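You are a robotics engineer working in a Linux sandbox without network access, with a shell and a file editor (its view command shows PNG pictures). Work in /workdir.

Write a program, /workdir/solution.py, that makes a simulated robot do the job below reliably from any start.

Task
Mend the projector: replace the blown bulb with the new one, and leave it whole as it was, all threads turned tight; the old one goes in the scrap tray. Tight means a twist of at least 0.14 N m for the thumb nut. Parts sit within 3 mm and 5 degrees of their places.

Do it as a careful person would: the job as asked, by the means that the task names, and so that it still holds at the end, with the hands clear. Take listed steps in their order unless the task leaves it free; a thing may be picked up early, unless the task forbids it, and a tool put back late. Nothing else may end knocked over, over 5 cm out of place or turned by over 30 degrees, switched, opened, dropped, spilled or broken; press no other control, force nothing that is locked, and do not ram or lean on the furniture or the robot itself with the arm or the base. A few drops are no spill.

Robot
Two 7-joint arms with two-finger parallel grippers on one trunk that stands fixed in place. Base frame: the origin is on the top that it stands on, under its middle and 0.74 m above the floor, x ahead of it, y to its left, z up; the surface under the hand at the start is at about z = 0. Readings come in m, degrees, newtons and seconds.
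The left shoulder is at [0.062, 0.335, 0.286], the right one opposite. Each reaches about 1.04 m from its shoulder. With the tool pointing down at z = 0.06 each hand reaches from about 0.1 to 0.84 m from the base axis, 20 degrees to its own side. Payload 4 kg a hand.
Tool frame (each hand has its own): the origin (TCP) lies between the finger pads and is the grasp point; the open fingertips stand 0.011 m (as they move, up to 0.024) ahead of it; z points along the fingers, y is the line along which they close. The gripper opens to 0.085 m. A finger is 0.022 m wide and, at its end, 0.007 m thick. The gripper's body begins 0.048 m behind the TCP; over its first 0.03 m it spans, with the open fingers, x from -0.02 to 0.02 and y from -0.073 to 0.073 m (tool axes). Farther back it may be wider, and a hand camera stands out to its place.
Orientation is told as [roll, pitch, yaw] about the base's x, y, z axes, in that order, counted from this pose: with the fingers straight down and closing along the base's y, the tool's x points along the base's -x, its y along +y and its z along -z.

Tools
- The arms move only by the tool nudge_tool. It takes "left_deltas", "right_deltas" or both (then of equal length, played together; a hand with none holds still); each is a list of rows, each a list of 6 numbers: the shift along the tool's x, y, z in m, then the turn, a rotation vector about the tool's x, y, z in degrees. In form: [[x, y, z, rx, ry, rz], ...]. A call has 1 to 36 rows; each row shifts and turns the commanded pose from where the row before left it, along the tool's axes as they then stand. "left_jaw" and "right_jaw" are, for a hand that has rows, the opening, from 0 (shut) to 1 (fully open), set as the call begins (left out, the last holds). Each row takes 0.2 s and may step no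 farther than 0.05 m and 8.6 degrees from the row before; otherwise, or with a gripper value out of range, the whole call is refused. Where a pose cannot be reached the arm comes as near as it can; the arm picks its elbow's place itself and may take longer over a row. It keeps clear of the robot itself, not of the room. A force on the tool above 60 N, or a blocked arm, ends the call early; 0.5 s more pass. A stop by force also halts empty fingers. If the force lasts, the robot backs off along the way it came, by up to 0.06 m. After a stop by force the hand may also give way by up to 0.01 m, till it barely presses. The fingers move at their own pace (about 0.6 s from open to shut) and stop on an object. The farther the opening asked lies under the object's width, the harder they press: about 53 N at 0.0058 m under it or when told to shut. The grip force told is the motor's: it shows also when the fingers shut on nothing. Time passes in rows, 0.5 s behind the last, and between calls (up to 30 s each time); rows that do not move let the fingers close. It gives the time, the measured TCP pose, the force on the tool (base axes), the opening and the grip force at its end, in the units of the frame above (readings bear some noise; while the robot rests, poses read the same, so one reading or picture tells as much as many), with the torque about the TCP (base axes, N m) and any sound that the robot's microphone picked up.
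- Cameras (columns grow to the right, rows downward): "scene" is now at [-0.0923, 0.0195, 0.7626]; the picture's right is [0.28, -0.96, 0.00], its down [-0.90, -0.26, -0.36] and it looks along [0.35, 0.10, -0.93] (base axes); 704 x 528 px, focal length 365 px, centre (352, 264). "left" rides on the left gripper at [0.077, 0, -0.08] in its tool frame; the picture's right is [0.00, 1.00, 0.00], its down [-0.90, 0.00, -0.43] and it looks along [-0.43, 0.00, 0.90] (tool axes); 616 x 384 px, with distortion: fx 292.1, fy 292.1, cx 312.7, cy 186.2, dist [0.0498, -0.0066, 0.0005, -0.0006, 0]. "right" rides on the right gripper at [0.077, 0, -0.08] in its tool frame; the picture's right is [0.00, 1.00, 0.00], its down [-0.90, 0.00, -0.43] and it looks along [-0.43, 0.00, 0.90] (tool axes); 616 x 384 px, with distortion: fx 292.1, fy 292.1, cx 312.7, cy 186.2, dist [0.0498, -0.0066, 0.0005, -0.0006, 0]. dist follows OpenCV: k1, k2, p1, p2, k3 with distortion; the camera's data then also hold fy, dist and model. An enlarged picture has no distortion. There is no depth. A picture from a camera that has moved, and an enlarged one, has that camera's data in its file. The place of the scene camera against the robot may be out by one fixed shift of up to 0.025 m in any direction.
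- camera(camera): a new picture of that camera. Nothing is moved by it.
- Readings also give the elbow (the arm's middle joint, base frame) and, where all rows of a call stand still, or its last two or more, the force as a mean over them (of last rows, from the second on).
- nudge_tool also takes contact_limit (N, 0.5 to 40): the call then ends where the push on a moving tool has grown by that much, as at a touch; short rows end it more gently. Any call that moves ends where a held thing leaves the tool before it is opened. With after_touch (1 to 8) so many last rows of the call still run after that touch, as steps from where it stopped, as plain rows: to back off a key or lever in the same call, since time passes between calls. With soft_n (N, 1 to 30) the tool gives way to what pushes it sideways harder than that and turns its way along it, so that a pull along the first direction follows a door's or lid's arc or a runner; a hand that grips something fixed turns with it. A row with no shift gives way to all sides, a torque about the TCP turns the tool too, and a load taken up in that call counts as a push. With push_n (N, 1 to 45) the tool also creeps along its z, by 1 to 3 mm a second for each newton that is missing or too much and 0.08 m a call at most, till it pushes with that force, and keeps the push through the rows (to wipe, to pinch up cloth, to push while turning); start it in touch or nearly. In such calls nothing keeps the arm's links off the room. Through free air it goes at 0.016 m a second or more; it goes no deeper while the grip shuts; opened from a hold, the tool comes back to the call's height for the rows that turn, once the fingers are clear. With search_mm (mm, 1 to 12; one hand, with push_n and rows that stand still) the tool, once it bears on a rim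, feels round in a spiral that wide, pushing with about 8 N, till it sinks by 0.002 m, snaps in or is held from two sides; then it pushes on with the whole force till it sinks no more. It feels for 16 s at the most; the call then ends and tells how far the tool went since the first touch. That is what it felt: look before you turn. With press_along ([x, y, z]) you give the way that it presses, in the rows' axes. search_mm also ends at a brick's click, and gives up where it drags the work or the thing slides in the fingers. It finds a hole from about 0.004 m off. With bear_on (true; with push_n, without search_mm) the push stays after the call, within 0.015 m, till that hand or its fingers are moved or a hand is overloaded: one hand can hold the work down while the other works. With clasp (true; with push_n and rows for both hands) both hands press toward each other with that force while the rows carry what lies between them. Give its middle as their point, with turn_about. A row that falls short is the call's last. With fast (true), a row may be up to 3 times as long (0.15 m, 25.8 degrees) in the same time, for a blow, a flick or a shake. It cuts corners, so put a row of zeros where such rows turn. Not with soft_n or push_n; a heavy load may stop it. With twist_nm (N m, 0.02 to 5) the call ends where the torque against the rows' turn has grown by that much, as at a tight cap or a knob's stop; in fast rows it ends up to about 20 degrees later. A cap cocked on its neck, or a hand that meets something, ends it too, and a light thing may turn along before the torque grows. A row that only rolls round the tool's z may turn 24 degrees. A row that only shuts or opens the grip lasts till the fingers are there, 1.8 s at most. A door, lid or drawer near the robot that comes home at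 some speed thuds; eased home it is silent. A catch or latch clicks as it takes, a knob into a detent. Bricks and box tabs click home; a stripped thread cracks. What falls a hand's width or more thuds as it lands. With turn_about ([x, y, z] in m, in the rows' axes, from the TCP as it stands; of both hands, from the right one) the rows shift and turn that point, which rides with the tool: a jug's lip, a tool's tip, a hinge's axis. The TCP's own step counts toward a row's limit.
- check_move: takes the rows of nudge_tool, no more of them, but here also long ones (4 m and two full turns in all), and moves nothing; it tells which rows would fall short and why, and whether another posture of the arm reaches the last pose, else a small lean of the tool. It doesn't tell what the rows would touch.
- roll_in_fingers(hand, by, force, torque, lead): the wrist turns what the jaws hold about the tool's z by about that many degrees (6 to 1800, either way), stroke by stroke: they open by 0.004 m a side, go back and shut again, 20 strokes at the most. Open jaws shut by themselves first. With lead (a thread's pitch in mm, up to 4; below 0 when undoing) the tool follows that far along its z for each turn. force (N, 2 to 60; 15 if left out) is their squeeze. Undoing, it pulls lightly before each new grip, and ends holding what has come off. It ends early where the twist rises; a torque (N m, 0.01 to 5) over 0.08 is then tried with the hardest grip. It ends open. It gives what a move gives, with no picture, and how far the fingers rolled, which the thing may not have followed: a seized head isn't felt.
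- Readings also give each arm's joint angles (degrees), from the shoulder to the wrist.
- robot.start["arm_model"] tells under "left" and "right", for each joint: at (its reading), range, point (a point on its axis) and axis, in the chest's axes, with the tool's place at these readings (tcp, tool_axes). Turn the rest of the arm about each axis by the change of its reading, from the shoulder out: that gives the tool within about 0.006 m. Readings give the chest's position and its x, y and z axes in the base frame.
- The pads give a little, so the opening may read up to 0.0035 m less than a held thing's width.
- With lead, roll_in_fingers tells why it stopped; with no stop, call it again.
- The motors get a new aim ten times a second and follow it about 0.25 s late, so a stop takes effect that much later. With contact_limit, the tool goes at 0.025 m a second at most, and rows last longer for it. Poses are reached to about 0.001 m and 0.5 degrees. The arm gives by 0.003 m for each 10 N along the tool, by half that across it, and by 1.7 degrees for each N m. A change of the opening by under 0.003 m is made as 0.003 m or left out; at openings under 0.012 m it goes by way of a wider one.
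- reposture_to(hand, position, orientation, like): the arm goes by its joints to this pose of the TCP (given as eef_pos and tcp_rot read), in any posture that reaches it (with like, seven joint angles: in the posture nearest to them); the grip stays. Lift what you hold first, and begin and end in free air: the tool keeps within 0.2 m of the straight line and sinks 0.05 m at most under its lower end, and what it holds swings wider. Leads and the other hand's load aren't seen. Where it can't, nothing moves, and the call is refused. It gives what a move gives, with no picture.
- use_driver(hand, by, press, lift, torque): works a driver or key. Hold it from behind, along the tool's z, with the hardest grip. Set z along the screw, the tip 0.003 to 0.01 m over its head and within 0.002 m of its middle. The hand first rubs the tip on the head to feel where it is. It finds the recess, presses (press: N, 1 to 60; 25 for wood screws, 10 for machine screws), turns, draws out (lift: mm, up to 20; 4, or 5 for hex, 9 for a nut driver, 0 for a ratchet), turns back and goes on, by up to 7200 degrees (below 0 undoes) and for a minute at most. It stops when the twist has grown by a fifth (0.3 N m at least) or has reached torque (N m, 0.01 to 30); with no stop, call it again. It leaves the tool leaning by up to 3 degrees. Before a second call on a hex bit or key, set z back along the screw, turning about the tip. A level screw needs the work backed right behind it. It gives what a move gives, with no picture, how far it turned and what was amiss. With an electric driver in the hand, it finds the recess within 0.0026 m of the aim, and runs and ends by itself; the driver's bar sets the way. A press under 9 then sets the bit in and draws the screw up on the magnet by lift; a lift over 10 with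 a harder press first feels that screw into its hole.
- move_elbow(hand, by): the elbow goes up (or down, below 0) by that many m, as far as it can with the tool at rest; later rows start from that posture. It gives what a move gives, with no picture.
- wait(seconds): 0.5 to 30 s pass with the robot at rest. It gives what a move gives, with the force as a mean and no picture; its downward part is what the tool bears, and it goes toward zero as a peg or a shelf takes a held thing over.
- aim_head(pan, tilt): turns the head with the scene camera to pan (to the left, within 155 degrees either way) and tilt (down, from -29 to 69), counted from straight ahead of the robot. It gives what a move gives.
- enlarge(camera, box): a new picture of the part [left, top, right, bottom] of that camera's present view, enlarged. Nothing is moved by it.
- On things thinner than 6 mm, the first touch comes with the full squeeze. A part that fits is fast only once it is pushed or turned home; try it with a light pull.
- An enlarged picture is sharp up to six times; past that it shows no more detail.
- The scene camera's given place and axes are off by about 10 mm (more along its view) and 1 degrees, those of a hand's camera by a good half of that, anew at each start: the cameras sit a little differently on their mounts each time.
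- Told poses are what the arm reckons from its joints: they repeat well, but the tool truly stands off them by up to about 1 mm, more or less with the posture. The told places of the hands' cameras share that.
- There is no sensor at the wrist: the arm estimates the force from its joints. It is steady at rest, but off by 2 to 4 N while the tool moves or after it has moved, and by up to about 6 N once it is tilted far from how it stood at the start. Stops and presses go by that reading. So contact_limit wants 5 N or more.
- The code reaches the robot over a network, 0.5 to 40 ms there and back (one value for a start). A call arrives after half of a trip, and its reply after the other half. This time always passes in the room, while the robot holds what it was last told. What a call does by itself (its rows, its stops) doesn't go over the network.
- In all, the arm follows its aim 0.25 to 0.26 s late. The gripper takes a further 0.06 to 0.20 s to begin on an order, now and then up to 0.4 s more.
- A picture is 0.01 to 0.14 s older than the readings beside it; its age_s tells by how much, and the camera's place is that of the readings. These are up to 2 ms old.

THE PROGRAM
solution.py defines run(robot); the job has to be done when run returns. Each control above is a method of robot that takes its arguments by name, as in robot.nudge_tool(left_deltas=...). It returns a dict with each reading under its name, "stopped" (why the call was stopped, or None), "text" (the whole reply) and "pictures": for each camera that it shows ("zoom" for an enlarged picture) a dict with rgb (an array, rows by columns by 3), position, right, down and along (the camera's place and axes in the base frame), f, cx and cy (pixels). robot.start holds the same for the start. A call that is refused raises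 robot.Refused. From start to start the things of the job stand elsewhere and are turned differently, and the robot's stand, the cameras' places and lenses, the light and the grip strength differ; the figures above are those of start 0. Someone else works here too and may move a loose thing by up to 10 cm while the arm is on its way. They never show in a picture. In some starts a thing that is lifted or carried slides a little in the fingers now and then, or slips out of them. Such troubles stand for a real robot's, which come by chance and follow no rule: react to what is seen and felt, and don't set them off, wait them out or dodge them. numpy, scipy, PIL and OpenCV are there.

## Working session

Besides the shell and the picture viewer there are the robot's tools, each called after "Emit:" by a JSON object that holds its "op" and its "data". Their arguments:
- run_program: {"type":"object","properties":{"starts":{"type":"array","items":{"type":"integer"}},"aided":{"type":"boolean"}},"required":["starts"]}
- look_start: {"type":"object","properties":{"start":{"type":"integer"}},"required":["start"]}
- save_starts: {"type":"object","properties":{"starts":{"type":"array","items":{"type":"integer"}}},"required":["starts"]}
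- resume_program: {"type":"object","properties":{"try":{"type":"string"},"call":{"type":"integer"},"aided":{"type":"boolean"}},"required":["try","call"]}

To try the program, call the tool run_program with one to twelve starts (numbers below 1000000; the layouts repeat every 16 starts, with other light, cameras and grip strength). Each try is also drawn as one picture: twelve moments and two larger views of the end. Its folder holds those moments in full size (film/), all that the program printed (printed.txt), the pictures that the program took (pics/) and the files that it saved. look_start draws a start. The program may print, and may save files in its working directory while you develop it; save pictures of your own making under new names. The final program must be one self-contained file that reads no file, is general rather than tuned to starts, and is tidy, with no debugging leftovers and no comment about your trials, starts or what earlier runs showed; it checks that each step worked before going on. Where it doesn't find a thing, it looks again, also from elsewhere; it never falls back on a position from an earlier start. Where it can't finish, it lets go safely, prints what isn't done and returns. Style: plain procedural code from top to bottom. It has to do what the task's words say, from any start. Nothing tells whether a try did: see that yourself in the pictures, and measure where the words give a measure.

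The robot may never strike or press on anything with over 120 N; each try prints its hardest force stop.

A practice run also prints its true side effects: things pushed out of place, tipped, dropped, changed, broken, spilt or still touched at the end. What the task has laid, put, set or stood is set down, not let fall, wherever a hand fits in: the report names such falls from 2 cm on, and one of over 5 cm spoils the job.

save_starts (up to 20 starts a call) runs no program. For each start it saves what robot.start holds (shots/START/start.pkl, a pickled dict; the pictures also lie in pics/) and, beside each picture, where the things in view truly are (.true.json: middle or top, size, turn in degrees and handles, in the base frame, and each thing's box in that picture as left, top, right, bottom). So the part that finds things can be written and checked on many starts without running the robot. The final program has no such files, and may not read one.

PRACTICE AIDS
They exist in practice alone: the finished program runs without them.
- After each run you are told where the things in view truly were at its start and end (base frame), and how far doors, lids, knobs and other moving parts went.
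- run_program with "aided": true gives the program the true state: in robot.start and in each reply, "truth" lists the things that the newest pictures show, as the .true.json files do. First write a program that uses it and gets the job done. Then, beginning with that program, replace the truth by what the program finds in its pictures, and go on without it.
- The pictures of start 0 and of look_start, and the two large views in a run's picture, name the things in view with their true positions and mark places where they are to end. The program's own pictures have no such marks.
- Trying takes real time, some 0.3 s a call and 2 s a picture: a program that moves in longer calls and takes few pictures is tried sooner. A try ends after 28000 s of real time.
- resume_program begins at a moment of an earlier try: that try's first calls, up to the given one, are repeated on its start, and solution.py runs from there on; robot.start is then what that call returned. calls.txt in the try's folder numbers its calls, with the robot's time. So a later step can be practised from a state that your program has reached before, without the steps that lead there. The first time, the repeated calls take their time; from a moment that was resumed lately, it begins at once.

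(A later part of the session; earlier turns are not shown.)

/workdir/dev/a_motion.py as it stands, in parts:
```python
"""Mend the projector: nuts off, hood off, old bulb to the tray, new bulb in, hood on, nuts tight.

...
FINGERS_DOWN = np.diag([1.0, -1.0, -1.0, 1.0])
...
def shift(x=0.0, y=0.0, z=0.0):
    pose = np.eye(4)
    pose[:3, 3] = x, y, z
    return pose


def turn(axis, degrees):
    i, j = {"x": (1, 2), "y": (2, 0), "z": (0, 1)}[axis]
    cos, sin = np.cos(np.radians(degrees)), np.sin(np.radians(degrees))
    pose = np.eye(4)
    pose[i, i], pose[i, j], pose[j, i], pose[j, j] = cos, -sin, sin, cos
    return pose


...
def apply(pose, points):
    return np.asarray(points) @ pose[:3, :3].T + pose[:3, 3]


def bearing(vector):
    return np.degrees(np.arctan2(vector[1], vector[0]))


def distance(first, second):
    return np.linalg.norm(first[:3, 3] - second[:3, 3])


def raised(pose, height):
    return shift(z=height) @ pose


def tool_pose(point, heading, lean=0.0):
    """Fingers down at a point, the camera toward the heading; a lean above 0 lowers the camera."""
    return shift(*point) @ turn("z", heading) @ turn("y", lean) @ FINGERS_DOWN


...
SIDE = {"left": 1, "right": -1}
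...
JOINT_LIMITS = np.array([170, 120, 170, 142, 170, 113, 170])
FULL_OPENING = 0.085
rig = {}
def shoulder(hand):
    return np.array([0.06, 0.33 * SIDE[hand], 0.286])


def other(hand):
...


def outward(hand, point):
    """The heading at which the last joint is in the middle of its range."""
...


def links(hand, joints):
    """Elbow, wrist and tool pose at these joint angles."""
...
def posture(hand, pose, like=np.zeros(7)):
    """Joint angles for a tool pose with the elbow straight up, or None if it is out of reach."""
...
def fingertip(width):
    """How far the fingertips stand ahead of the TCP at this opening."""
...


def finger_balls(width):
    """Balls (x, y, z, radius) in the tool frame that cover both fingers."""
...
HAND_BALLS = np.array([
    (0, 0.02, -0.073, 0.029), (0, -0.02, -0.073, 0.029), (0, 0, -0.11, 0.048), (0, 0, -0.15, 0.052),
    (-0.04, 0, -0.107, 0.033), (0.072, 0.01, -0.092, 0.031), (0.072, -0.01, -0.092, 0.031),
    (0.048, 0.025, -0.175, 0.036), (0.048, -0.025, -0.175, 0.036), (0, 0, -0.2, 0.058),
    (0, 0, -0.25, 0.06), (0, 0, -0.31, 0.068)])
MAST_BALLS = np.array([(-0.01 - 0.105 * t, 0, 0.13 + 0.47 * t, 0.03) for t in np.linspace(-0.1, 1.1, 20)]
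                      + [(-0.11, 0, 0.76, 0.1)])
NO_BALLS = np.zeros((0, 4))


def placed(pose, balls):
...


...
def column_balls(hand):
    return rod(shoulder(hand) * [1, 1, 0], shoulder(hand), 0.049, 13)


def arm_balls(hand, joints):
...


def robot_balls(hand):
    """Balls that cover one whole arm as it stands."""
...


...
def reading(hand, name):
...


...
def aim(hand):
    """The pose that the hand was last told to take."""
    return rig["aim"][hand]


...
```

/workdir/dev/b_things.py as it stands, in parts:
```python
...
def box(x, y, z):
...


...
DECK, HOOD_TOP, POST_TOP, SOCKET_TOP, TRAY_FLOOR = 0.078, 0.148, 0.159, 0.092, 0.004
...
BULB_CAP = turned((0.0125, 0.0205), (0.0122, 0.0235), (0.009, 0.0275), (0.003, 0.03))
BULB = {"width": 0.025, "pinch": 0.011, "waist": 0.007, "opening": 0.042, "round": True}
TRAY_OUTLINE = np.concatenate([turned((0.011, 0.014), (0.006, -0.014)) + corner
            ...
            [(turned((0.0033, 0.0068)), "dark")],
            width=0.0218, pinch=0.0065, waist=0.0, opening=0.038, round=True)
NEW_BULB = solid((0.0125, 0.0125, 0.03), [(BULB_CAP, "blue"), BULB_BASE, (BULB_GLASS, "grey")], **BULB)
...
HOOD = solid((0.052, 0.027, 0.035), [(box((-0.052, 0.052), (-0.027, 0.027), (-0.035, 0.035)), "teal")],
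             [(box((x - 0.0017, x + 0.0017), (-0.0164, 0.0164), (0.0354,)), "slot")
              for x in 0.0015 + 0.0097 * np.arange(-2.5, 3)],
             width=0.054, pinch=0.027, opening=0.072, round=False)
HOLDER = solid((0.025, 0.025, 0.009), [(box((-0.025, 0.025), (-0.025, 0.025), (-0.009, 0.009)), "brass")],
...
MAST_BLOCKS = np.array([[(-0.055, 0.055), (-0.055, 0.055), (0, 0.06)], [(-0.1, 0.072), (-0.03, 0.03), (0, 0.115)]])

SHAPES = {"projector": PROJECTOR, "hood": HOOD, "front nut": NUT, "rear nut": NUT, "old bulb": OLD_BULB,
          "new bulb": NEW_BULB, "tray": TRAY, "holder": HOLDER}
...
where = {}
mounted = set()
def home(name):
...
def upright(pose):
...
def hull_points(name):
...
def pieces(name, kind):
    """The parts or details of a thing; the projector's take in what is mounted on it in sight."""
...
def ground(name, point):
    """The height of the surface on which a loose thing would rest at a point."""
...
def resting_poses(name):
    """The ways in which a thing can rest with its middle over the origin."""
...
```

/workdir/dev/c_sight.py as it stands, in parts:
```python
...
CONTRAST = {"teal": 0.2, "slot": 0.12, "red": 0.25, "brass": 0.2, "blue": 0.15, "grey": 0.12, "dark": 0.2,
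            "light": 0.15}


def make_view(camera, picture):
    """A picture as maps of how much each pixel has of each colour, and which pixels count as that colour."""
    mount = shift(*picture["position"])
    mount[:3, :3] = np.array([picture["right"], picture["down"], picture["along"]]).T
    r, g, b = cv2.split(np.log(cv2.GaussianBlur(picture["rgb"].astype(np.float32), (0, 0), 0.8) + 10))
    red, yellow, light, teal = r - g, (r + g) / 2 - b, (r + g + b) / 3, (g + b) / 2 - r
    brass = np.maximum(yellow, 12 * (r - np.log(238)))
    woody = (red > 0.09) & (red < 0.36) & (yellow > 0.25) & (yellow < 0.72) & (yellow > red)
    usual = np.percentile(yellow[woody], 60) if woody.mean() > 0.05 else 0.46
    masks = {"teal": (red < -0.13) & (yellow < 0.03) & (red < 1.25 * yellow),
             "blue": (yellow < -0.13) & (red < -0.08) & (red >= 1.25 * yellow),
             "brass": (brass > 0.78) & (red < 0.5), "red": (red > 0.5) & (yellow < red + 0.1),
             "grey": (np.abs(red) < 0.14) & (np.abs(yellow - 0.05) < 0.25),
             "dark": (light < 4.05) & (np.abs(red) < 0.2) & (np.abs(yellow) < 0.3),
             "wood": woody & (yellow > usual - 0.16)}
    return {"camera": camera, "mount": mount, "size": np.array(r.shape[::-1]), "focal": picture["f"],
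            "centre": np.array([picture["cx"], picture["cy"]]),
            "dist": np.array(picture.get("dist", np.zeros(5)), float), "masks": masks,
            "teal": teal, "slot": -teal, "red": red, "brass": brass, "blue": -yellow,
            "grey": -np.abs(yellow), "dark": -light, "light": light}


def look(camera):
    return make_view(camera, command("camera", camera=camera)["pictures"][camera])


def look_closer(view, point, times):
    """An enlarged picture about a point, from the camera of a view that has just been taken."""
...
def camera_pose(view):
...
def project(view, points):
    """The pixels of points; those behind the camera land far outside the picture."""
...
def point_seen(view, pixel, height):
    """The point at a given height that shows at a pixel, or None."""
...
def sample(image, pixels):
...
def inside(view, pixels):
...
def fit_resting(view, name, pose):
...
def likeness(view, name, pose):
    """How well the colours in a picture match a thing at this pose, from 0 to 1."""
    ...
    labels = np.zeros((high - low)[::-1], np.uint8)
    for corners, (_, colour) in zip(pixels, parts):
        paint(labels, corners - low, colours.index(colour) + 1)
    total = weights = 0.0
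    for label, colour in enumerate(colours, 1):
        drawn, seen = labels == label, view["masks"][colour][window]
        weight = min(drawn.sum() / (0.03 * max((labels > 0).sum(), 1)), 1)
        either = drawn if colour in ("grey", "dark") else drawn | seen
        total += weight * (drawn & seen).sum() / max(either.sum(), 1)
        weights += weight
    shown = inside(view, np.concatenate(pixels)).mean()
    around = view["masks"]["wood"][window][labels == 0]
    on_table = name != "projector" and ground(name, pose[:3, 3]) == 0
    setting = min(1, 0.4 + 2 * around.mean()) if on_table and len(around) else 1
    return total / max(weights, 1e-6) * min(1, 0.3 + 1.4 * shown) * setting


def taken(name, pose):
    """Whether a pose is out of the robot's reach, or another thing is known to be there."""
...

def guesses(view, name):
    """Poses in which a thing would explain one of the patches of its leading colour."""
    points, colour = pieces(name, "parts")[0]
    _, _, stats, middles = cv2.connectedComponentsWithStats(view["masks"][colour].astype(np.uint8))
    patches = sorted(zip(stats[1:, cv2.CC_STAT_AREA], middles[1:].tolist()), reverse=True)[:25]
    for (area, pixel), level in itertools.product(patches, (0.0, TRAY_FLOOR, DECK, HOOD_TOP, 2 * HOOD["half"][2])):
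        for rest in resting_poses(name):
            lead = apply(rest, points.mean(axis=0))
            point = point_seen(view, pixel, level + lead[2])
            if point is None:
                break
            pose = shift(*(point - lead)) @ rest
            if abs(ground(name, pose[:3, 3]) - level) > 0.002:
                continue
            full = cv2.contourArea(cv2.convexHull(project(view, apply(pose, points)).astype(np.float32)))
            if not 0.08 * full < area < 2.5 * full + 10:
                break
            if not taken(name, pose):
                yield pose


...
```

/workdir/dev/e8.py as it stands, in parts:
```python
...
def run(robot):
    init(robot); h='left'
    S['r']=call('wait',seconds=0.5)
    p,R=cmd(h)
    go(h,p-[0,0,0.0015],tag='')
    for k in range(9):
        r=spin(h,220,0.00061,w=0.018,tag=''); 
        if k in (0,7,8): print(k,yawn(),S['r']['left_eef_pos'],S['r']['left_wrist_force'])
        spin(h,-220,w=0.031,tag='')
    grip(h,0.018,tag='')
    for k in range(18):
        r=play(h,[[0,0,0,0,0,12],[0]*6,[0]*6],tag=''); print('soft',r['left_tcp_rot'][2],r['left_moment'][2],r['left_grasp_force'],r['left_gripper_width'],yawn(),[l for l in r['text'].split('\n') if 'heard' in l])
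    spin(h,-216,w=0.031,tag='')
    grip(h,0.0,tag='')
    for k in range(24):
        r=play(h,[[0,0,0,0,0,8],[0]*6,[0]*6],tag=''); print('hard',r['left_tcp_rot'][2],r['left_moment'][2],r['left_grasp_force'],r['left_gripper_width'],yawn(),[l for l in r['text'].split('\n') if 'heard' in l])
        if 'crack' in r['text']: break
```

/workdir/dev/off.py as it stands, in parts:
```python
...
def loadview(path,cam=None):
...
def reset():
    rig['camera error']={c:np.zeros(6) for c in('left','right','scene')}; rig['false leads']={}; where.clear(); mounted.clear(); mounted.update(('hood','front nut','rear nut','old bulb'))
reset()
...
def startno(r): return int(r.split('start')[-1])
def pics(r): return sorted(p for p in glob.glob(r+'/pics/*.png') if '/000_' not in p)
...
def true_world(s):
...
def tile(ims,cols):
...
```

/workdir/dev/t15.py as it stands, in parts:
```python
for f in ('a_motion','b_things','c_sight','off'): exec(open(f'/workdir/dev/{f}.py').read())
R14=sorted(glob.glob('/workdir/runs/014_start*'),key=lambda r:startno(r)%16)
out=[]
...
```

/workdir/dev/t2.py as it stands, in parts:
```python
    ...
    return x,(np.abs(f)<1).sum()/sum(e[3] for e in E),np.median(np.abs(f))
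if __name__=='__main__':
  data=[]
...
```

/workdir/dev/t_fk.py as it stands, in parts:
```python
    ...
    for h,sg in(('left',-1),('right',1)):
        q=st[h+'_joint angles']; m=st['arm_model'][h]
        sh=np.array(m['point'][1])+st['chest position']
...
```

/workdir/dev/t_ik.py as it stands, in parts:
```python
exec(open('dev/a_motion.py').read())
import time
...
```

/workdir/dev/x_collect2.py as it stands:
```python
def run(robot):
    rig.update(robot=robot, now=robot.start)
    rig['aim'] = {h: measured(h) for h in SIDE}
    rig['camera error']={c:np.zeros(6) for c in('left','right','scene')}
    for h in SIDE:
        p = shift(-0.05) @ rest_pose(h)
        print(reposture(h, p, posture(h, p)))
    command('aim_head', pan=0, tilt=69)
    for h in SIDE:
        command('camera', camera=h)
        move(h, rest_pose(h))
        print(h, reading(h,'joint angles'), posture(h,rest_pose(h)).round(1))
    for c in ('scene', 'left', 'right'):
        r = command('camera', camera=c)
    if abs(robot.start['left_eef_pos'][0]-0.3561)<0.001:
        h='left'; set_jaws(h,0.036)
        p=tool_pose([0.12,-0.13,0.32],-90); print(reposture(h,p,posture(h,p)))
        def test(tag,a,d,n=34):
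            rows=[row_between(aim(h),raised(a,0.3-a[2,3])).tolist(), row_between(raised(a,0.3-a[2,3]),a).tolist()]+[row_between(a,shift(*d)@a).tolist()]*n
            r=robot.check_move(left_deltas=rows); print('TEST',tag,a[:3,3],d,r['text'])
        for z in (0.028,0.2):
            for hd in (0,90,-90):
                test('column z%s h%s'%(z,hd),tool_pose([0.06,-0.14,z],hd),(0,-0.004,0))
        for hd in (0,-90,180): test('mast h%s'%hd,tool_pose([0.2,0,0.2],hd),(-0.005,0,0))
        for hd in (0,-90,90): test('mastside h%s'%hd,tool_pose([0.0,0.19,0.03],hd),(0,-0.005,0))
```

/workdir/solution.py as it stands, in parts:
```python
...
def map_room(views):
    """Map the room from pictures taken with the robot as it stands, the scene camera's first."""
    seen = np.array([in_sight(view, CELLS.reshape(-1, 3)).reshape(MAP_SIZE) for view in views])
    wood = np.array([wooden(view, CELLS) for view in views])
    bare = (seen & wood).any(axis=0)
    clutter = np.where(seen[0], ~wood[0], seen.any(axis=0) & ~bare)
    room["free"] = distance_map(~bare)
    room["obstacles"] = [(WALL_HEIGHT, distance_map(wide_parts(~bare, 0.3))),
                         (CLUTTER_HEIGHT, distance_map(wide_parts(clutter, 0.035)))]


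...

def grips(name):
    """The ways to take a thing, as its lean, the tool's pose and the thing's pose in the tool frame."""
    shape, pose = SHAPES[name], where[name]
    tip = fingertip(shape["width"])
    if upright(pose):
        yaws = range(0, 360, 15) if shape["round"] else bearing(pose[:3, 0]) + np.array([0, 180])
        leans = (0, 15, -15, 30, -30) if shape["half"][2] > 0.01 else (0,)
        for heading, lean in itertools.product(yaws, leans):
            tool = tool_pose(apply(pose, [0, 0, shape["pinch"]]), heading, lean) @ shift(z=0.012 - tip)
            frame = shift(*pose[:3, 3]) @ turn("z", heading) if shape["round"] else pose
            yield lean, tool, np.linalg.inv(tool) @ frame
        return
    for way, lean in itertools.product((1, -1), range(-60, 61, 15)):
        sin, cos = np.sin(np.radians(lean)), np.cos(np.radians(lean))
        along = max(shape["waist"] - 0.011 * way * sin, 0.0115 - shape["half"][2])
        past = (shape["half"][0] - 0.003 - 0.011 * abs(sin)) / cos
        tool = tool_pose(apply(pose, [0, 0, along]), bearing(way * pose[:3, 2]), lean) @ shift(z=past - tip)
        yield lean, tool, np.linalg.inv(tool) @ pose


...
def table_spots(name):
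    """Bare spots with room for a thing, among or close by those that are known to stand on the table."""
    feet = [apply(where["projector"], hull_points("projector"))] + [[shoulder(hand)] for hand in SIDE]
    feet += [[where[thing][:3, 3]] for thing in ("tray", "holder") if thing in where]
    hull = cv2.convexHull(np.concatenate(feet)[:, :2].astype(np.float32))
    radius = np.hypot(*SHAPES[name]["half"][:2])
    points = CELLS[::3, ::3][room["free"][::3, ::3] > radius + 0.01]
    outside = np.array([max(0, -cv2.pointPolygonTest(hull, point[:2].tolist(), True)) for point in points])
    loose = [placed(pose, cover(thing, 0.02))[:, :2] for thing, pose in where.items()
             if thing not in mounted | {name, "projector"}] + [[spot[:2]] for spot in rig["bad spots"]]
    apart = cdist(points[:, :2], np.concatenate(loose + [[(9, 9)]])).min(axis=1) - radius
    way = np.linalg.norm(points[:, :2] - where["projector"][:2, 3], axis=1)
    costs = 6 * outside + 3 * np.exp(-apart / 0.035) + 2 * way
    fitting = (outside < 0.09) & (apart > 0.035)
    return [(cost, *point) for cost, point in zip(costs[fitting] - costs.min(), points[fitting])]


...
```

```bash
cd /workdir && python3 - <<'E'
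s=open('dev/c_sight.py').read()
a=s.index('def make_view'); b=s.index('def look(camera)')
s=s[:a]+'''def colour_cast(red, yellow, light):
    """How far the commonest warm colour in a wide picture is from that of the wooden table."""
    warm = (light > 3.8) & (light < 5.2)
    counts, reds, yellows = np.histogram2d(red[warm], yellow[warm], (40, 45), ((0, 0.4), (0.28, 0.73)))
    i, j = np.unravel_index(cv2.GaussianBlur(counts, (0, 0), 1.5).argmax(), counts.shape)
    return np.float32(reds[i] - WOOD[0]), np.float32(yellows[j] - WOOD[1])


def make_view(camera, picture):
    """A picture as maps of how much each pixel has of each colour, and which pixels count as that colour."""
    mount = shift(*picture["position"])
    mount[:3, :3] = np.array([picture["right"], picture["down"], picture["along"]]).T
    r, g, b = cv2.split(np.log(cv2.GaussianBlur(picture["rgb"].astype(np.float32), (0, 0), 0.8) + 10))
    red, yellow, light = r - g, (r + g) / 2 - b, (r + g + b) / 3
    if camera not in rig["cast"]:
        rig["cast"][camera] = colour_cast(red, yellow, light)
    red, yellow = red - rig["cast"][camera][0], yellow - rig["cast"][camera][1]
    teal, brass = -0.75 * red - 0.5 * yellow, np.maximum(yellow, 12 * (r - np.log(238)))
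    masks = {"teal": (red < -0.13) & (yellow < 0.03) & (red < 1.25 * yellow),
             "blue": (yellow < -0.12) & (red < -0.07) & (red >= 1.25 * yellow),
             "brass": (brass > 0.78) & (red < 0.5), "red": (red > 0.5) & (yellow < red + 0.1),
             "grey": (np.abs(red) < 0.14) & (np.abs(yellow - 0.05) < 0.25),
             "dark": (light < 4.05) & (np.abs(red) < 0.2) & (np.abs(yellow) < 0.3),
             "wood": (np.abs(red - WOOD[0]) < 0.11) & (np.abs(yellow - WOOD[1] - 0.03) < 0.2)}
    return {"camera": camera, "mount": mount, "size": np.array(r.shape[::-1]), "focal": picture["f"],
            "centre": np.array([picture["cx"], picture["cy"]]),
            "dist": np.array(picture.get("dist", np.zeros(5)), float), "masks": masks,
            "teal": teal, "slot": -teal, "red": red, "brass": brass, "blue": -yellow,
            "grey": -np.abs(yellow), "dark": -light, "light": light}


'''+s[b:]
s=s.replace('''            "light": 0.15}
''','''            "light": 0.15}
WOOD = (0.195, 0.465)
SURE = 0.48
''')
s=s.replace('''        total += weight * (drawn & seen).sum() / max(either.sum(), 1)''','''        total += weight * np.sqrt((drawn & seen).sum() / max(either.sum(), 1))''')
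s=s.replace('''    return total / max(weights, 1e-6) * min(''','''    return (total / max(weights, 1e-6)) ** 2 * min(''')
a=s.index('def guesses')
s=s[:a]+'''def patches(view, colour):
    """The largest patches of a colour, as their areas and middles."""
    _, _, stats, middles = cv2.connectedComponentsWithStats(view["masks"][colour].astype(np.uint8))
    return sorted(zip(stats[1:, cv2.CC_STAT_AREA], middles[1:].tolist()), reverse=True)[:25]


def guesses(view, name):
    """Poses in which a thing would explain one of the patches of its leading colours."""
    levels = (0.0, TRAY_FLOOR, DECK, HOOD_TOP, 2 * HOOD["half"][2])
    for points, colour in pieces(name, "parts")[:2 if name == "new bulb" else 1]:
        for (area, pixel), level in itertools.product(patches(view, colour), levels):
            for rest in resting_poses(name):
                lead = apply(rest, points.mean(axis=0))
                point = point_seen(view, pixel, level + lead[2])
                if point is None:
                    break
                pose = shift(*(point - lead)) @ rest
                if abs(ground(name, pose[:3, 3]) - level) > 0.002:
                    continue
                drawn = cv2.convexHull(project(view, apply(pose, points)).astype(np.float32))
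                if not 0.08 * cv2.contourArea(drawn) < area < 2.5 * cv2.contourArea(drawn) + 10:
                    break
                if not taken(name, pose):
                    yield pose


def matches(view, name):
    """The best matches for a thing in a picture, as likeness and pose, two at most from one place."""
    leads = []
    for pose in sorted(guesses(view, name), key=lambda pose: -likeness(view, name, pose)):
        if len(leads) < 6 and sum(distance(pose, lead) < 0.04 for lead in leads) < 2:
            leads.append(pose)
    fitted = [fit_resting(view, name, pose) for pose in leads]
    return sorted(((likeness(view, name, pose), pose) for pose in fitted), key=lambda match: -match[0])


def seek(view, name):
    """The pose of a thing in a picture just taken, or None. What looks small is checked enlarged."""
    checked = []
    for score, pose in matches(view, name):
        times = min(5, distance(camera_pose(view), pose) / np.ptp(hull_points(name), axis=0).max() / 4)
        if times > 1.5 and score > 0.15 and all(distance(pose, seen) > 0.04 for seen in checked):
            checked.append(pose)
            score, pose = (matches(look_closer(view, pose[:3, 3], times), name) + [(0, None)])[0]
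        elif times > 1.5:
            continue
        if score > SURE:
            return pose
    return None
'''
open('dev/c_sight.py','w').write(s)

s=open('dev/a_motion.py').read()
s=s.replace("shoulder(hand), 0.049, 13)","shoulder(hand), 0.048, 13)").replace("NO_BALLS = np.zeros((0, 4))\n","")
open('dev/a_motion.py','w').write(s)
s=open('dev/b_things.py').read()
s=s.replace(', "opening": 0.042','').replace(' opening=0.038,','').replace(' opening=0.072,','')
open('dev/b_things.py','w').write(s)
s=open('dev/off.py').read()
s=s.replace("rig['false leads']={};","rig['false leads']={}; rig['cast']={};")
open('dev/off.py','w').write(s)
E
cat > dev/d_plan.py <<'E'
# ----------------------------------------------------------------------------- the room
# Whatever is neither bare wood nor a known thing counts as an obstacle: a wall if it is very wide,
# otherwise something as tall as a stand-up leaflet.

CELL, MAP_CORNER, MAP_SIZE = 0.01, np.array([-0.9, -1.1]), (200, 220)
CELLS = np.dstack([np.indices(MAP_SIZE).transpose(1, 2, 0) * CELL + MAP_CORNER, np.zeros(MAP_SIZE)])
FLOOR, WALL_HEIGHT, CLUTTER_HEIGHT = -0.74, 2.0, 0.28

room = {"obstacles": []}


def cover(blocks, pitch):
    """Balls that cover some blocks."""
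    points = np.concatenate([box(*[np.linspace(low, high, int(np.ceil((high - low) / pitch)) + 1)
                                   for low, high in block]) for block in blocks])
    return np.c_[points, np.full(len(points), 0.6 * pitch)]


def in_sight(view, grid):
    """Which points of a grid a picture shows, with neither the robot nor a known thing in front."""
    balls = np.concatenate([MAST_BALLS, cover(MAST_BLOCKS, 0.03), robot_balls("left"), robot_balls("right")]
                           + [placed(pose, cover(SHAPES[name]["blocks"], 0.025)) for name, pose in where.items()])
    eye, points = camera_pose(view)[:3, 3], grid.reshape(-1, 3)
    rays = (points - eye) / np.linalg.norm(points - eye, axis=1, keepdims=True)
    shown = inside(view, project(view, points))
    for ball in balls:
        beyond = ((ball[:3] - eye) ** 2).sum() - ball[3] ** 2
        if beyond > 0:
            shown &= rays @ (ball[:3] - eye) < np.sqrt(beyond)
    return shown.reshape(grid.shape[:2])


def on_grid(view, image, grid):
    return sample(image.astype(np.float32), project(view, grid.reshape(-1, 3)).reshape(*grid.shape[:2], 2))


def wooden(view, grid):
    return on_grid(view, view["masks"]["wood"], grid) > 0.5


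def grain_mismatch(view, earlier, height):
    """How ill the grain in two pictures of one camera agrees, if all that they show is at this height."""
    eye = camera_pose(view)[:3, 3]
    grid = eye + (cv2.resize(CELLS, None, fx=3, fy=3) - eye) * (1 - height / eye[2])
    first, second = (on_grid(one, one["light"] - cv2.GaussianBlur(one["light"], (0, 0), 4), grid)
                     for one in (view, earlier))
    mismatch = np.minimum(np.abs(first - second), 0.05)
    return cv2.blur(cv2.resize(mismatch, MAP_SIZE[::-1], interpolation=cv2.INTER_AREA), (7, 3)) + 1e-6


def distance_map(cells):
    return cv2.distanceTransform((~cells).astype(np.uint8), cv2.DIST_L2, 5) * CELL


def wide_parts(cells, radius):
    return distance_map(distance_map(~cells) > radius) <= radius


def map_room(views, earlier):
    """Map the room from a picture of each camera. Earlier pictures of the hands' cameras, from a
    little way off, tell the table from the floor, which is wooden too."""
    seen = {camera: in_sight(view, CELLS) for camera, view in views.items()}
    wood = {camera: seen[camera] & wooden(view, CELLS) for camera, view in views.items()}
    bare = np.any(list(wood.values()), axis=0)
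    clutter = np.where(seen["scene"], ~wood["scene"], (seen["left"] | seen["right"]) & ~bare)
    room["obstacles"] = [(WALL_HEIGHT, distance_map(wide_parts(~bare, 0.3))),
                         (CLUTTER_HEIGHT, distance_map(wide_parts(clutter, 0.035)))]
    table, floor = np.zeros(MAP_SIZE, bool), np.zeros(MAP_SIZE, bool)
    for hand in SIDE:
        ratio = grain_mismatch(views[hand], earlier[hand], 0) / grain_mismatch(views[hand], earlier[hand], FLOOR)
        table |= wide_parts(wood[hand] & (ratio < 0.9), 0.02)
        floor |= wide_parts(wood[hand] & (ratio > 1), 0.03)
    room["edge"] = distance_map(floor) - 0.05
    room["free"] = np.minimum(distance_map(~bare), room["edge"]) * table


def on_map(layer, points):
    i, j = np.clip(((points[:, :2] - MAP_CORNER) / CELL).round(), 0, np.array(MAP_SIZE) - 1).astype(int).T
    return layer[i, j]


# ----------------------------------------------------------------------------- keeping clear

HOVER, SLACK = 0.06, 0.013


def rest_pose(hand):
    """High up and out of the other arm's way, with the camera looking down on the table."""
    return tool_pose([0.42, 0.33 * SIDE[hand], 0.6], 0, -20)


def gripper_balls(width):
    return np.r_[HAND_BALLS + [0, 0, 0, 0.002], finger_balls(width)]


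def surroundings(hand, without=None):
    """The boxes and balls that a hand has to keep clear of while the other one is at rest."""
    frames, halves = [], []
    standing = [(pose, SHAPES[name]["blocks"]) for name, pose in where.items() if name != without]
    for pose, blocks in standing + [(np.eye(4), MAST_BLOCKS)]:
        frames += [np.linalg.inv(pose @ shift(*block.mean(axis=1)))[:3] for block in blocks]
        halves += [np.ptp(block, axis=1) / 2 for block in blocks]
    idle = other(hand)
    balls = np.r_[MAST_BALLS, column_balls(idle), arm_balls(idle, posture(idle, rest_pose(idle))),
                  placed(rest_pose(idle), gripper_balls(FULL_OPENING))]
    return {"hand": hand, "frames": np.concatenate(frames), "halves": np.concatenate(halves),
            "balls": balls, "column": column_balls(hand)}


def gaps(around, joints, gear):
    """The room left about each ball of an arm and of the gear that rides with its tool."""
    hand = around["hand"]
    tool, arm = placed(links(hand, joints)[2], gear), arm_balls(hand, joints)
    balls = np.r_[tool, arm[2:]]
    middles = balls[:, :3]
    local = middles @ around["frames"][:, :3].T + around["frames"][:, 3]
    beyond = np.maximum(np.abs(local) - around["halves"], 0).reshape(len(balls), -1, 3)
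    left = [middles[:, 2], np.sqrt((beyond ** 2).sum(axis=2).min(axis=1)),
            (cdist(middles, around["balls"][:, :3]) - around["balls"][:, 3]).min(axis=1)]
    left += [np.hypot(on_map(layer, middles), np.maximum(middles[:, 2] - height, 0))
             for height, layer in room["obstacles"]]
    own = np.r_[around["column"], arm[:6]]
    to_itself = (cdist(tool[:, :3], own[:, :3]) - own[:, 3]).min(axis=1)
    left.append(np.r_[to_itself, np.ones(len(arm) - 2)])
    return np.min(left, axis=0) - balls[:, 3]


def effort(around, pose, gear, lift=HOVER):
    """How cramped it is to come straight down to a pose; infinite if that can't be done."""
    hand, total, before = around["hand"], 0.0, None
    for height in (0, lift / 2, lift):
        joints = posture(hand, raised(pose, height), np.zeros(7) if before is None else before)
        if joints is None or (before is not None and np.abs(joints - before).max() > 30):
            return np.inf
        left = gaps(around, joints, gear)
        if left.min() < 0:
            return np.inf
        total += 0.03 * np.exp(-left / 0.012).sum() + np.exp((np.abs(joints) - JOINT_LIMITS) / 8).sum() / 3
        total += 0.3 * np.exp(-left[:len(HAND_BALLS)] / 0.008).sum()
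        total += sum(np.abs(joints - failed).max() < 10 for failed in rig["failed postures"][hand])
        before = joints
    return total


def route(hand, goal, gear, without):
    """A short way with room to spare to a pose, as the postures to pass through: up, across, down."""
    around, start = surroundings(hand, without), aim(hand)
    now, end = reading(hand, "joint angles"), posture(hand, goal)
    if end is None:
        raise RuntimeError("the %s hand can't reach its goal" % hand)
    least = min(0, gaps(around, now, gear).min(), gaps(around, end, gear).min()) - 0.002
    lowest, best, cheapest = min(start[2, 3], goal[2, 3]), None, np.inf
    for rear, height in itertools.product((0, 12, 25), np.arange(lowest, 0.56, 0.045)):
        high = [posture(hand, raised(pose, max(0, height - pose[2, 3])), like)
                for pose, like in ((start, now), (goal, end))]
        if high[0] is None or high[1] is None:
            continue
        stops, cost = [now] + [joints - [0, rear, 0, 0, 0, 0, 0] for joints in high] + [end], 0.0
        for first, second in zip(stops, stops[1:]):
            count = int(np.abs((second - first) / [2, 2, 2, 2, 4, 4, 8]).max())
            for joints in np.linspace(first, second, count + 2)[1:]:
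                if cost < cheapest:
                    left = gaps(around, joints, gear).min()
                    cost += 0.05 + np.exp(-left / 0.01) if left > least else np.inf
        if cost < cheapest:
            best, cheapest = stops, cost
    return best


# ----------------------------------------------------------------------------- grips and places


def facing(pose, tool):
    """The pose of a round thing, turned about its own axis so that its y lies along the tool's."""
    return pose @ turn("z", bearing((np.linalg.inv(pose) @ tool)[:3, 1]) - 90)


def top_grip(name, pose, heading, lean=0.0):
    """The tool's pose for taking an upright thing from above."""
    shape = SHAPES[name]
    return tool_pose(apply(pose, [0, 0, shape["pinch"]]), heading, lean) @ shift(z=0.012 - fingertip(shape["width"]))


def low_grip(point, width, heading, lean, roll=0.0):
    """The tool's pose for a lying thing: about a point of its axis, with the fingertips just off the table."""
    tool = shift(*point) @ turn("z", heading) @ turn("x", roll) @ turn("y", lean) @ FINGERS_DOWN
    corner = 0.011 * abs(tool[2, 0]) + ((width + SLACK) / 2 + 0.007) * abs(tool[2, 1])
    return tool, corner


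def grips(name, pose):
    """The ways to take a thing, each as a cost, the width between the fingers and the tool's pose."""
    shape = SHAPES[name]
    radius, _, half = shape["half"]
    if upright(pose):
        headings = range(0, 360, 15) if shape["round"] else bearing(pose[:3, 0]) + np.array([0, 180])
        for heading, lean in itertools.product(headings, (0, 15, -15, 30, -30) if half > 0.01 else (0,)):
            yield abs(lean) / 30, shape["width"], top_grip(name, pose, heading, lean)
        return
    sideways = [(0, *choice) for choice in itertools.product(range(-60, 61, 15), (0, 10, -10))]
    endways = [(90, lean, 0) for lean in range(-40, 41, 5)]
    for way, (across, lean, roll) in itertools.product((1, -1), sideways + endways):
        width = 2 * half if across else shape["width"]
        along = 0 if across else max(shape["waist"] - 0.011 * way * np.sin(np.radians(lean)), 0.0115 - half)
        tool = (shift(*apply(pose, [0, 0, along])) @ turn("z", bearing(way * pose[:3, 2]) + across)
                @ turn("x", roll) @ turn("y", lean) @ FINGERS_DOWN)
        corner = 0.011 * abs(tool[2, 0]) + ((width + SLACK) / 2 + 0.007) * abs(tool[2, 1])
        past = (radius - 0.003 - corner) / -tool[2, 2]
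        if past > -0.0005:
            yield abs(lean) / 100 + abs(roll) / 10 + across / 60, width, tool @ shift(z=past - fingertip(width))


def hold_in(tool, name, width):
    """A thing's pose in the frame of the tool that takes it."""
    round_grip = SHAPES[name]["round"] and width == SHAPES[name]["width"]
    return np.linalg.inv(tool) @ (facing(where[name], tool) if round_grip else where[name])


def lift_for(name):
    return 0.09 if name == "hood" else HOVER


def best_goal(around, name, width, hold, goals, bound=np.inf):
    """The cheapest of the goals (cost, pose of the thing) for a thing held in this way."""
    gear, to_tool, best = gripper_balls(width + SLACK), np.linalg.inv(hold), (bound, None)
    for extra, goal in goals:
        if extra >= best[0]:
            break
        tool = goal @ to_tool
        if tool[2, 2] < -0.2:
            best = min(best, (extra + effort(around, tool, gear, lift_for(name)), goal), key=lambda x: x[0])
    return best


def plan(name, goals):
    """The hand, width and tool pose with which a thing is best taken to one of the goals."""
    around, options = {hand: surroundings(hand, name) for hand in SIDE}, {}
    for hand, (cost, width, tool) in itertools.product(SIDE, grips(name, where[name])):
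        cost += effort(around[hand], tool, gripper_balls(width + SLACK), lift_for(name))
        cost += 0.2 * (hand != rig["hand"])
        kind = (hand, *hold_in(tool, name, width).round(3).ravel())
        if cost < options.get(kind, (np.inf,))[0]:
            options[kind] = (cost, hand, width, tool)
    bound, best = np.inf, None
    for cost, hand, width, tool in sorted(options.values(), key=lambda option: option[0]):
        rest, goal = best_goal(around[hand], name, width, hold_in(tool, name, width), goals, bound - cost)
        if goal is not None:
            bound, best = cost + rest, (hand, width, tool)
    if best is None:
        raise RuntimeError("no hand has room to move the " + name)
    return best


def laid_on(name, spots, tilt):
    """Goals for a thing on spots (cost, x, y, height), at an angle from upright."""
    goals = []
    for yaw in range(0, 360, 20):
        attitude = turn("z", yaw) @ turn("y", tilt)
        low = apply(attitude, hull_points(name))[:, 2].min()
        goals += [(cost, shift(x, y, level - low) @ attitude) for cost, x, y, level in spots]
    return goals


def table_spots(name):
    """Bare spots with room for a thing; those near the projector and far from all else cost least."""
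    radius = np.linalg.norm(SHAPES[name]["half"][:2] if name == "hood" else SHAPES[name]["half"])
    points = CELLS[::3, ::3][room["free"][::3, ::3] > radius + 0.005]
    loose = [placed(pose, cover(SHAPES[thing]["blocks"], 0.02))[:, :2] for thing, pose in where.items()
             if thing not in mounted | {name}] + [[spot[:2]] for spot in rig["bad spots"]]
    apart = cdist(points[:, :2], np.concatenate(loose)).min(axis=1) - radius
    costs = (3 * np.exp(-apart / 0.035) + np.exp((radius - on_map(room["edge"], points)) / 0.04)
             + 3 * np.linalg.norm(points[:, :2] - where["projector"][:2, 3], axis=1))
    return sorted((cost, *point) for cost, point in zip(costs[apart > 0.025], points[apart > 0.025]))[:90]


def serving_hands(name):
    """The hands that reach a part's place on the projector."""
    place = home(name)
    return [hand for hand in SIDE if posture(hand, top_grip(name, place, outward(hand, place[:3, 3]))) is not None]


def to_table(name):
    """Goals from which a part can be taken to the projector: upright, or lying where it can be stood up."""
    gear, spots, usable = gripper_balls(SHAPES[name]["width"] + SLACK), table_spots(name), []
    around, hands = {hand: surroundings(hand, name) for hand in SIDE}, serving_hands(name)
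    for cost, x, y, level in spots:
        standing = shift(x, y, SHAPES[name]["half"][2])
        again = min((effort(around[hand], top_grip(name, standing, heading), gear)
                     for hand in hands for heading in range(0, 360, 60)), default=np.inf)
        if again < np.inf:
            usable.append((cost + again / 2, x, y, level))
    goals = laid_on(name, usable, 0)
    if not upright(where[name]):
        for cost, lying in laid_on(name, spots[::4], 90):
            leaning = [tool_pose(lying[:3, 3] + [0, 0, 0.015], bearing(lying[:3, 2]) + back, lean)
                       for back, lean in ((0, 30), (180, -45))]
            again = min(effort(around[hand], tool, gear) for hand in SIDE for tool in leaning)
            if again < np.inf:
                goals.append((5 + cost + again, lying))
    return sorted(goals, key=lambda goal: goal[0])


def to_tray(name):
    """Goals in the middle of the tray, the flattest first."""
    return [goal for cost, tilt in ((0, 90), (0.5, 75), (1.5, 60), (4, 45), (8, 0)) for side in (1, -1)
            for goal in laid_on(name, [(cost, *where["tray"][:2, 3], TRAY_FLOOR)], side * tilt)]


def to_projector(name):
    return [(0, home(name) @ turn("z", yaw)) for yaw in range(0, 360, 15 if SHAPES[name]["round"] else 360)]
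E
python3 - <<'E'
s=open('/workdir/dev/d_plan.py').read()
a=s.index('def low_grip'); b=s.index('def grips(')
open('/workdir/dev/d_plan.py','w').write(s[:a]+s[b:])
E
cat > dev/t9.py <<'E'
for f in ('a_motion','b_things','c_sight','d_plan','off'): exec(open(f'/workdir/dev/{f}.py').read())
R14={startno(r)%16:r for r in glob.glob('/workdir/runs/014_start*')}
SAME={8:9,11:1,14:1,15:3}
def fake_now(poses):
    now={}
    for h,p in poses.items():
        now[h+'_eef_pos']=p[:3,3]; now[h+'_tcp_rot']=Rotation.from_matrix(p[:3,:3]@np.diag([-1.,1,-1])).as_euler('xyz',degrees=True)
        now[h+'_gripper_width']=.085; now[h+'_joint angles']=posture(h,p)
    rig['now']=now; rig['aim']=dict(poses)
def mapimg():
    im=np.zeros(MAP_SIZE+(3,),np.uint8); im[room['free']>0]=(90,140,190); im[room['obstacles'][1][1]==0]=(255,255,255); im[room['obstacles'][0][1]==0]=(128,128,128); im[room['edge']<0]=(0,60,0)
    return im
def desc(t): 
    return '(%.2f,%.2f) h%4.0f l%3.0f r%3.0f'%(t[0,3],t[1,3],bearing(np.cross(t[:3,1],[0,0,-1])),np.degrees(np.arcsin(-t[2,0])),np.degrees(np.arcsin(t[2,1])))
def setup(s):
    reset(); s0=SAME.get(s,s); where.update(true_world(s0)); rig.update({'failed postures':{h:[] for h in SIDE},'bad spots':[],'hand':None})
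    for n in mounted: where[n]=home(n)
    fake_now({h:rest_pose(h) for h in SIDE}); V=[loadview(p) for p in pics(R14[s0])[:5]]
    map_room(dict(zip(('scene','left','right'),V[2:])),{'left':V[0],'right':V[1]}); where.update(true_world(s))
def sim(name,goalf,verbose=True):
    t=time.time(); goals=goalf(name); t1=time.time()
    try: hand,width,tool=plan(name,goals)
    except RuntimeError as e: print('   ',name,'FAIL',len(goals),where[name][:2,3]); return False
    hold=hold_in(tool,name,width)
    ar=surroundings(hand,name); c,goal=best_goal(ar,name,width,hold,goals); gear=gripper_balls(width+SLACK)
    t2=goal@np.linalg.inv(hold); L=lift_for(name); t3=time.time()
    if hand!=rig['hand']: fake_now({h:rest_pose(h) for h in SIDE})
    r1=route(hand,raised(tool,HOVER),gear,None)
    fake_now({hand:raised(tool,L),other(hand):rest_pose(other(hand))})
    r2=route(hand,raised(t2,L),np.r_[gripper_balls(width),placed(hold,cover(SHAPES[name]['blocks'],.02))],name)
    fake_now({hand:raised(t2,L),other(hand):rest_pose(other(hand))})
    hz=lambda r:'NOROUTE' if r is None else '%.2f'%links(hand,r[2])[2][2,3]
    if verbose or r1 is None or r2 is None: print('    %-9s %-5s w%2.0f %s e%.2f -> %s e%.2f c%.1f tilt %3.0f n%d %s %s %.1f+%.1f+%.1fs'%(name,hand,width*1e3,desc(tool),effort(ar,tool,gear),desc(t2),effort(ar,t2,gear),c,np.degrees(np.arccos(goal[2,2])),len(goals)//18,hz(r1),hz(r2),t1-t,t3-t1,time.time()-t3))
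    where[name]=goal; mounted.discard(name); rig['hand']=hand
    if goalf is to_projector: mounted.add(name)
    return True
if __name__=='__main__':
  ims=[]
  for s in range(16):
    if len(sys.argv)>1 and str(s) not in sys.argv[1:]: continue
    setup(s); print(s); im=cv2.resize(mapimg(),None,fx=3,fy=3,interpolation=0)
    for k in range(3):
        if not upright(where['new bulb']): sim('new bulb',to_table)
    for n in('front nut','rear nut','hood'): sim(n,to_table,False)
    sim('old bulb',to_tray)
    for n,p in where.items():
        px=(apply(p,np.concatenate([box(*b) for b in SHAPES[n]['blocks']]))[:,1::-1]-MAP_CORNER[::-1])/CELL*3+1
        cv2.polylines(im,[cv2.convexHull(px.astype(np.int32))],True,(0,0,255),1)
    for n in('new bulb','hood','front nut','rear nut'): sim(n,to_projector,False)
    im=np.ascontiguousarray(im[190:500,100:560][::-1,::-1]); cv2.putText(im,str(s),(5,20),0,.7,(0,255,0),2); ims.append(im)
  cv2.imwrite('/workdir/pics/t9.png',tile(ims,4))
E
time python3 dev/t9.py
```

```text
0
    new bulb  left  w25 (0.05,-0.24) h 155 l 15 r-10 e0.98 -> (0.24,-0.41) h  80 l 15 r -0 e0.24 c7.3 tilt  90 n14 NOROUTE NOROUTE 0.8+0.1+0.5s
    new bulb  right w25 (0.24,-0.42) h-100 l 30 r  0 e0.66 -> (0.27,-0.34) h 100 l-60 r  0 e0.22 c1.6 tilt   0 n14 0.09 NOROUTE 0.7+0.1+0.6s
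    front nut right w22 (0.13,0.01) h -15 l -0 r  0 e0.23 -> (-0.00,0.16) h 160 l -0 r  0 e0.30 c1.5 tilt   0 n15 NOROUTE 0.22 0.3+0.3+0.4s
    old bulb  left  w25 (0.15,-0.04) h -90 l -0 r  0 e0.37 -> (0.26,0.30) h-120 l-60 r -0 e0.61 c2.1 tilt  60 n10 0.42 NOROUTE 0.0+0.2+0.8s
    new bulb  left  w25 (0.27,-0.32) h-105 l -0 r  0 e0.24 -> (0.15,-0.04) h -90 l -0 r  0 e0.37 c0.4 tilt   0 n1 NOROUTE 0.27 0.0+0.1+0.2s
1
    new bulb  left  w25 (0.28,0.12) h -54 l 30 r  0 e0.31 -> (0.24,0.52) h 100 l 30 r -0 e0.23 c6.8 tilt  90 n10 0.09 0.18 0.5+0.2+0.7s
    new bulb  right w25 (0.24,0.50) h 100 l-60 r  0 e0.38 -> (-0.02,0.21) h -60 l 30 r -0 e0.40 c2.1 tilt   0 n10 0.08 NOROUTE 0.5+0.2+0.6s
    old bulb  right w25 (0.15,0.14) h  90 l -0 r  0 e0.36 -> (0.18,-0.18) h 180 l-60 r -0 e0.69 c2.2 tilt  60 n10 0.19 0.19 0.0+0.2+0.5s
    new bulb  right w25 (-0.03,0.22) h -60 l 15 r  0 e0.17 -> (0.15,0.14) h -75 l 15 r  0 e0.46 c0.5 tilt   0 n1 NOROUTE 0.25 0.0+0.1+0.2s
2
    new bulb  right w25 (0.30,0.17) h -66 l 30 r  0 e0.20 -> (0.31,0.30) h 140 l-60 r -0 e0.09 c1.5 tilt   0 n15 0.09 0.18 0.5+0.3+0.6s
    old bulb  left  w25 (0.15,0.14) h -90 l 15 r  0 e0.59 -> (0.08,-0.17) h 160 l-45 r -0 e0.48 c2.0 tilt  60 n10 0.25 0.28 0.0+0.2+0.4s
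3
    new bulb  left  w25 (0.24,-0.21) h-104 l 15 r  0 e0.32 -> (0.27,-0.41) h 140 l 15 r -0 e0.42 c7.0 tilt  90 n24 0.30 0.09 0.8+0.4+0.2s
    new bulb  right w25 (0.28,-0.42) h -40 l 30 r  0 e0.25 -> (0.49,0.20) h -20 l-60 r -0 e0.10 c1.4 tilt   0 n24 0.36 0.54 0.9+0.2+0.5s
    old bulb  left  w25 (0.15,-0.04) h -90 l -0 r  0 e0.37 -> (0.29,0.32) h-120 l-60 r -0 e0.62 c2.1 tilt  60 n10 0.20 0.20 0.0+0.2+0.4s
    new bulb  left  w25 (0.51,0.19) h  60 l -0 r  0 e0.05 -> (0.15,-0.04) h -90 l -0 r  0 e0.37 c0.4 tilt   0 n1 NOROUTE 0.42 0.0+0.2+0.5s
4
    new bulb  left  w25 (0.01,-0.15) h 100 l -0 r  0 e1.06 -> (0.33,0.05) h-100 l -0 r -0 e0.33 c6.6 tilt  90 n47 0.18 0.27 1.1+0.2+0.6s
    new bulb  left  w25 (0.33,0.05) h  80 l 30 r  0 e0.40 -> (0.36,0.15) h-100 l-60 r -0 e0.17 c1.2 tilt   0 n47 0.09 0.34 1.1+1.0+0.4s
    old bulb  left  w25 (0.15,-0.04) h -90 l -0 r  0 e0.37 -> (0.23,0.31) h-140 l-60 r -0 e0.88 c2.4 tilt  60 n10 0.33 0.30 0.0+0.2+0.6s
5
    new bulb  left  w25 (0.23,0.41) h  51 l 30 r  0 e0.35 -> (0.21,0.55) h 100 l 30 r -0 e0.25 c6.8 tilt  90 n10 0.40 0.09 0.5+0.1+0.5s
    new bulb  right w25 (0.21,0.54) h 100 l-45 r  0 e0.18 -> (0.31,0.30) h -40 l 45 r -0 e0.08 c1.5 tilt   0 n10 0.09 0.13 0.5+0.1+0.3s
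    old bulb  left  w25 (0.15,0.14) h -90 l 15 r  0 e0.59 -> (0.23,-0.19) h-160 l-45 r -0 e0.23 c1.7 tilt  60 n10 0.20 0.28 0.0+0.2+0.8s
6
    new bulb  left  w25 (0.28,-0.12) h 177 l -0 r 10 e0.78 -> (0.30,-0.28) h -80 l -0 r -0 e0.16 c6.4 tilt  90 n35 0.27 0.14 0.9+0.1+0.4s
    new bulb  left  w25 (0.30,-0.28) h 100 l 30 r  0 e0.21 -> (0.31,-0.25) h -20 l-60 r  0 e0.14 c1.3 tilt   0 n35 0.09 0.10 0.9+0.5+0.4s
    old bulb  left  w25 (0.15,-0.04) h -90 l -0 r  0 e0.37 -> (0.31,0.31) h-100 l-60 r -0 e0.63 c2.1 tilt  60 n10 0.37 0.19 0.0+0.2+0.7s
    new bulb  left  w25 (0.33,-0.26) h-120 l -0 r  0 e0.38 -> (0.15,-0.04) h -90 l -0 r  0 e0.37 c0.4 tilt   0 n1 NOROUTE 0.28 0.0+0.2+0.3s
7
    new bulb  right w25 (0.11,0.14) h  90 l -0 r  0 e0.27 -> (0.04,0.13) h-160 l -0 r -0 e0.31 c6.6 tilt  90 n28 0.09 0.09 0.8+0.4+0.5s
    new bulb  right w25 (0.04,0.13) h  20 l 30 r  0 e0.22 -> (0.02,0.16) h 180 l-60 r  0 e0.21 c1.2 tilt   0 n28 0.09 0.10 0.8+0.3+0.4s
    old bulb  right w25 (0.20,-0.01) h  90 l -0 r  0 e0.39 -> (0.28,-0.34) h 100 l-60 r -0 e0.58 c2.1 tilt  60 n10 0.27 NOROUTE 0.0+0.2+0.6s
    new bulb  right w25 (0.00,0.16) h -30 l -0 r  0 e0.10 -> (0.20,-0.01) h  90 l -0 r  0 e0.39 c0.4 tilt   0 n1 NOROUTE 0.25 0.0+0.2+0.2s
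8
    new bulb  left  w25 (0.33,0.09) h  33 l 30 r  0 e0.25 -> (-0.04,-0.12) h 160 l-60 r  0 e0.31 c2.3 tilt   0 n10 0.40 0.31 0.5+0.3+0.7s
    old bulb  right w25 (0.20,0.19) h  90 l-15 r  0 e0.38 -> (0.25,-0.15) h  20 l 45 r  0 e0.26 c1.8 tilt  60 n10 0.19 0.28 0.0+0.3+0.5s
9
    new bulb  left  w25 (0.29,0.31) h -13 l 45 r  0 e0.77 -> (0.30,0.58) h -40 l 45 r -0 e0.43 c7.2 tilt  90 n12 0.31 0.09 0.6+0.1+0.3s
    new bulb  left  w25 (0.29,0.59) h 140 l 30 r  0 e0.23 -> (-0.04,-0.12) h 160 l-60 r -0 e0.31 c2.3 tilt   0 n12 0.13 0.22 0.6+0.2+1.0s
    rear nut FAIL 0 [0.1799 0.2302]
    old bulb  right w25 (0.20,0.19) h 105 l-15 r  0 e0.43 -> (0.29,-0.17) h  20 l 45 r  0 e0.27 c1.8 tilt  60 n10 0.24 0.28 0.0+0.3+0.5s
10
    new bulb  right w60 (0.07,0.20) h-134 l 15 r  0 e0.52 -> (0.33,0.34) h 170 l 15 r -0 e0.17 c7.0 tilt  90 n38 0.17 NOROUTE 0.9+0.1+0.5s
    new bulb  left  w25 (0.33,0.35) h  80 l 30 r  0 e0.29 -> (0.31,0.51) h 120 l-60 r -0 e0.14 c1.7 tilt   0 n38 0.40 0.13 0.9+0.7+0.7s
    old bulb  left  w25 (0.20,0.14) h -90 l 15 r  0 e0.53 -> (0.14,-0.19) h 160 l-45 r -0 e0.43 c1.9 tilt  60 n10 0.24 0.24 0.0+0.3+0.5s
11
    new bulb  right w60 (0.02,0.17) h  13 l -5 r  0 e1.14 -> (0.30,0.37) h  70 l -5 r  0 e0.17 c6.9 tilt  90 n13 0.13 NOROUTE 0.5+0.1+0.4s
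    new bulb  left  w25 (0.31,0.37) h -20 l 30 r  0 e0.20 -> (0.30,0.33) h-100 l-60 r -0 e0.17 c1.6 tilt   0 n13 0.36 0.14 0.5+0.1+0.5s
    old bulb  right w25 (0.15,0.14) h  90 l -0 r  0 e0.36 -> (0.10,-0.18) h 180 l-60 r -0 e0.64 c2.1 tilt  60 n10 0.19 0.24 0.0+0.2+0.6s
12
    new bulb  left  w25 (0.12,-0.19) h  13 l 15 r-10 e0.52 -> (0.33,-0.26) h-180 l 15 r -0 e0.12 c6.3 tilt  90 n56 0.18 0.14 1.2+0.1+0.4s
    new bulb  right w25 (0.34,-0.26) h   0 l 30 r  0 e0.18 -> (0.36,-0.25) h 100 l-60 r  0 e0.13 c1.1 tilt   0 n56 0.36 0.13 1.2+0.9+0.4s
    old bulb  left  w25 (0.15,-0.04) h -90 l -0 r  0 e0.37 -> (0.21,0.27) h-120 l-60 r -0 e0.69 c2.2 tilt  60 n10 0.20 NOROUTE 0.0+0.2+0.4s
    new bulb  left  w25 (0.36,-0.23) h-150 l -0 r  0 e0.03 -> (0.15,-0.04) h -90 l -0 r  0 e0.37 c0.4 tilt   0 n1 NOROUTE 0.27 0.0+0.2+0.3s
13
    new bulb  left  w25 (0.29,0.50) h 131 l 30 r  0 e0.43 -> (-0.04,-0.12) h 160 l-60 r -0 e0.31 c2.3 tilt   0 n9 0.09 0.22 0.5+0.2+1.0s
    old bulb  right w25 (0.20,0.19) h  90 l -0 r  0 e0.37 -> (0.22,-0.14) h 180 l-60 r -0 e0.63 c2.1 tilt  60 n10 0.19 0.21 0.0+0.2+0.4s
14
    new bulb  left  w25 (0.28,0.34) h -83 l-45 r  0 e0.58 -> (-0.05,-0.12) h -20 l 45 r  0 e0.21 c2.0 tilt   0 n10 0.09 0.30 0.5+0.1+0.8s
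    old bulb  left  w25 (0.15,0.14) h -90 l 15 r  0 e0.59 -> (0.24,-0.20) h-160 l-45 r -0 e0.25 c1.8 tilt  60 n10 0.20 0.28 0.0+0.2+0.8s
15
    new bulb  left  w25 (0.22,-0.21) h   5 l -0 r  0 e0.57 -> (0.47,0.19) h  -0 l -0 r  0 e0.26 c6.7 tilt  90 n29 0.38 0.40 1.0+0.3+0.6s
    new bulb  right w25 (0.47,0.19) h 180 l 30 r  0 e0.20 -> (0.46,0.20) h -20 l-60 r  0 e0.14 c1.4 tilt   0 n29 0.31 0.13 0.9+0.8+0.6s
    old bulb  left  w25 (0.15,-0.04) h -90 l -0 r  0 e0.37 -> (0.27,0.30) h-120 l-60 r -0 e0.60 c2.1 tilt  60 n10 0.20 NOROUTE 0.0+0.2+0.5s
    new bulb  left  w25 (0.48,0.19) h  60 l -0 r  0 e0.06 -> (0.15,-0.04) h -90 l -0 r  0 e0.37 c0.4 tilt   0 n1 NOROUTE 0.42 0.0+0.2+0.5s
real	2m37.043s
user	2m39.587s
sys	0m1.579s
```

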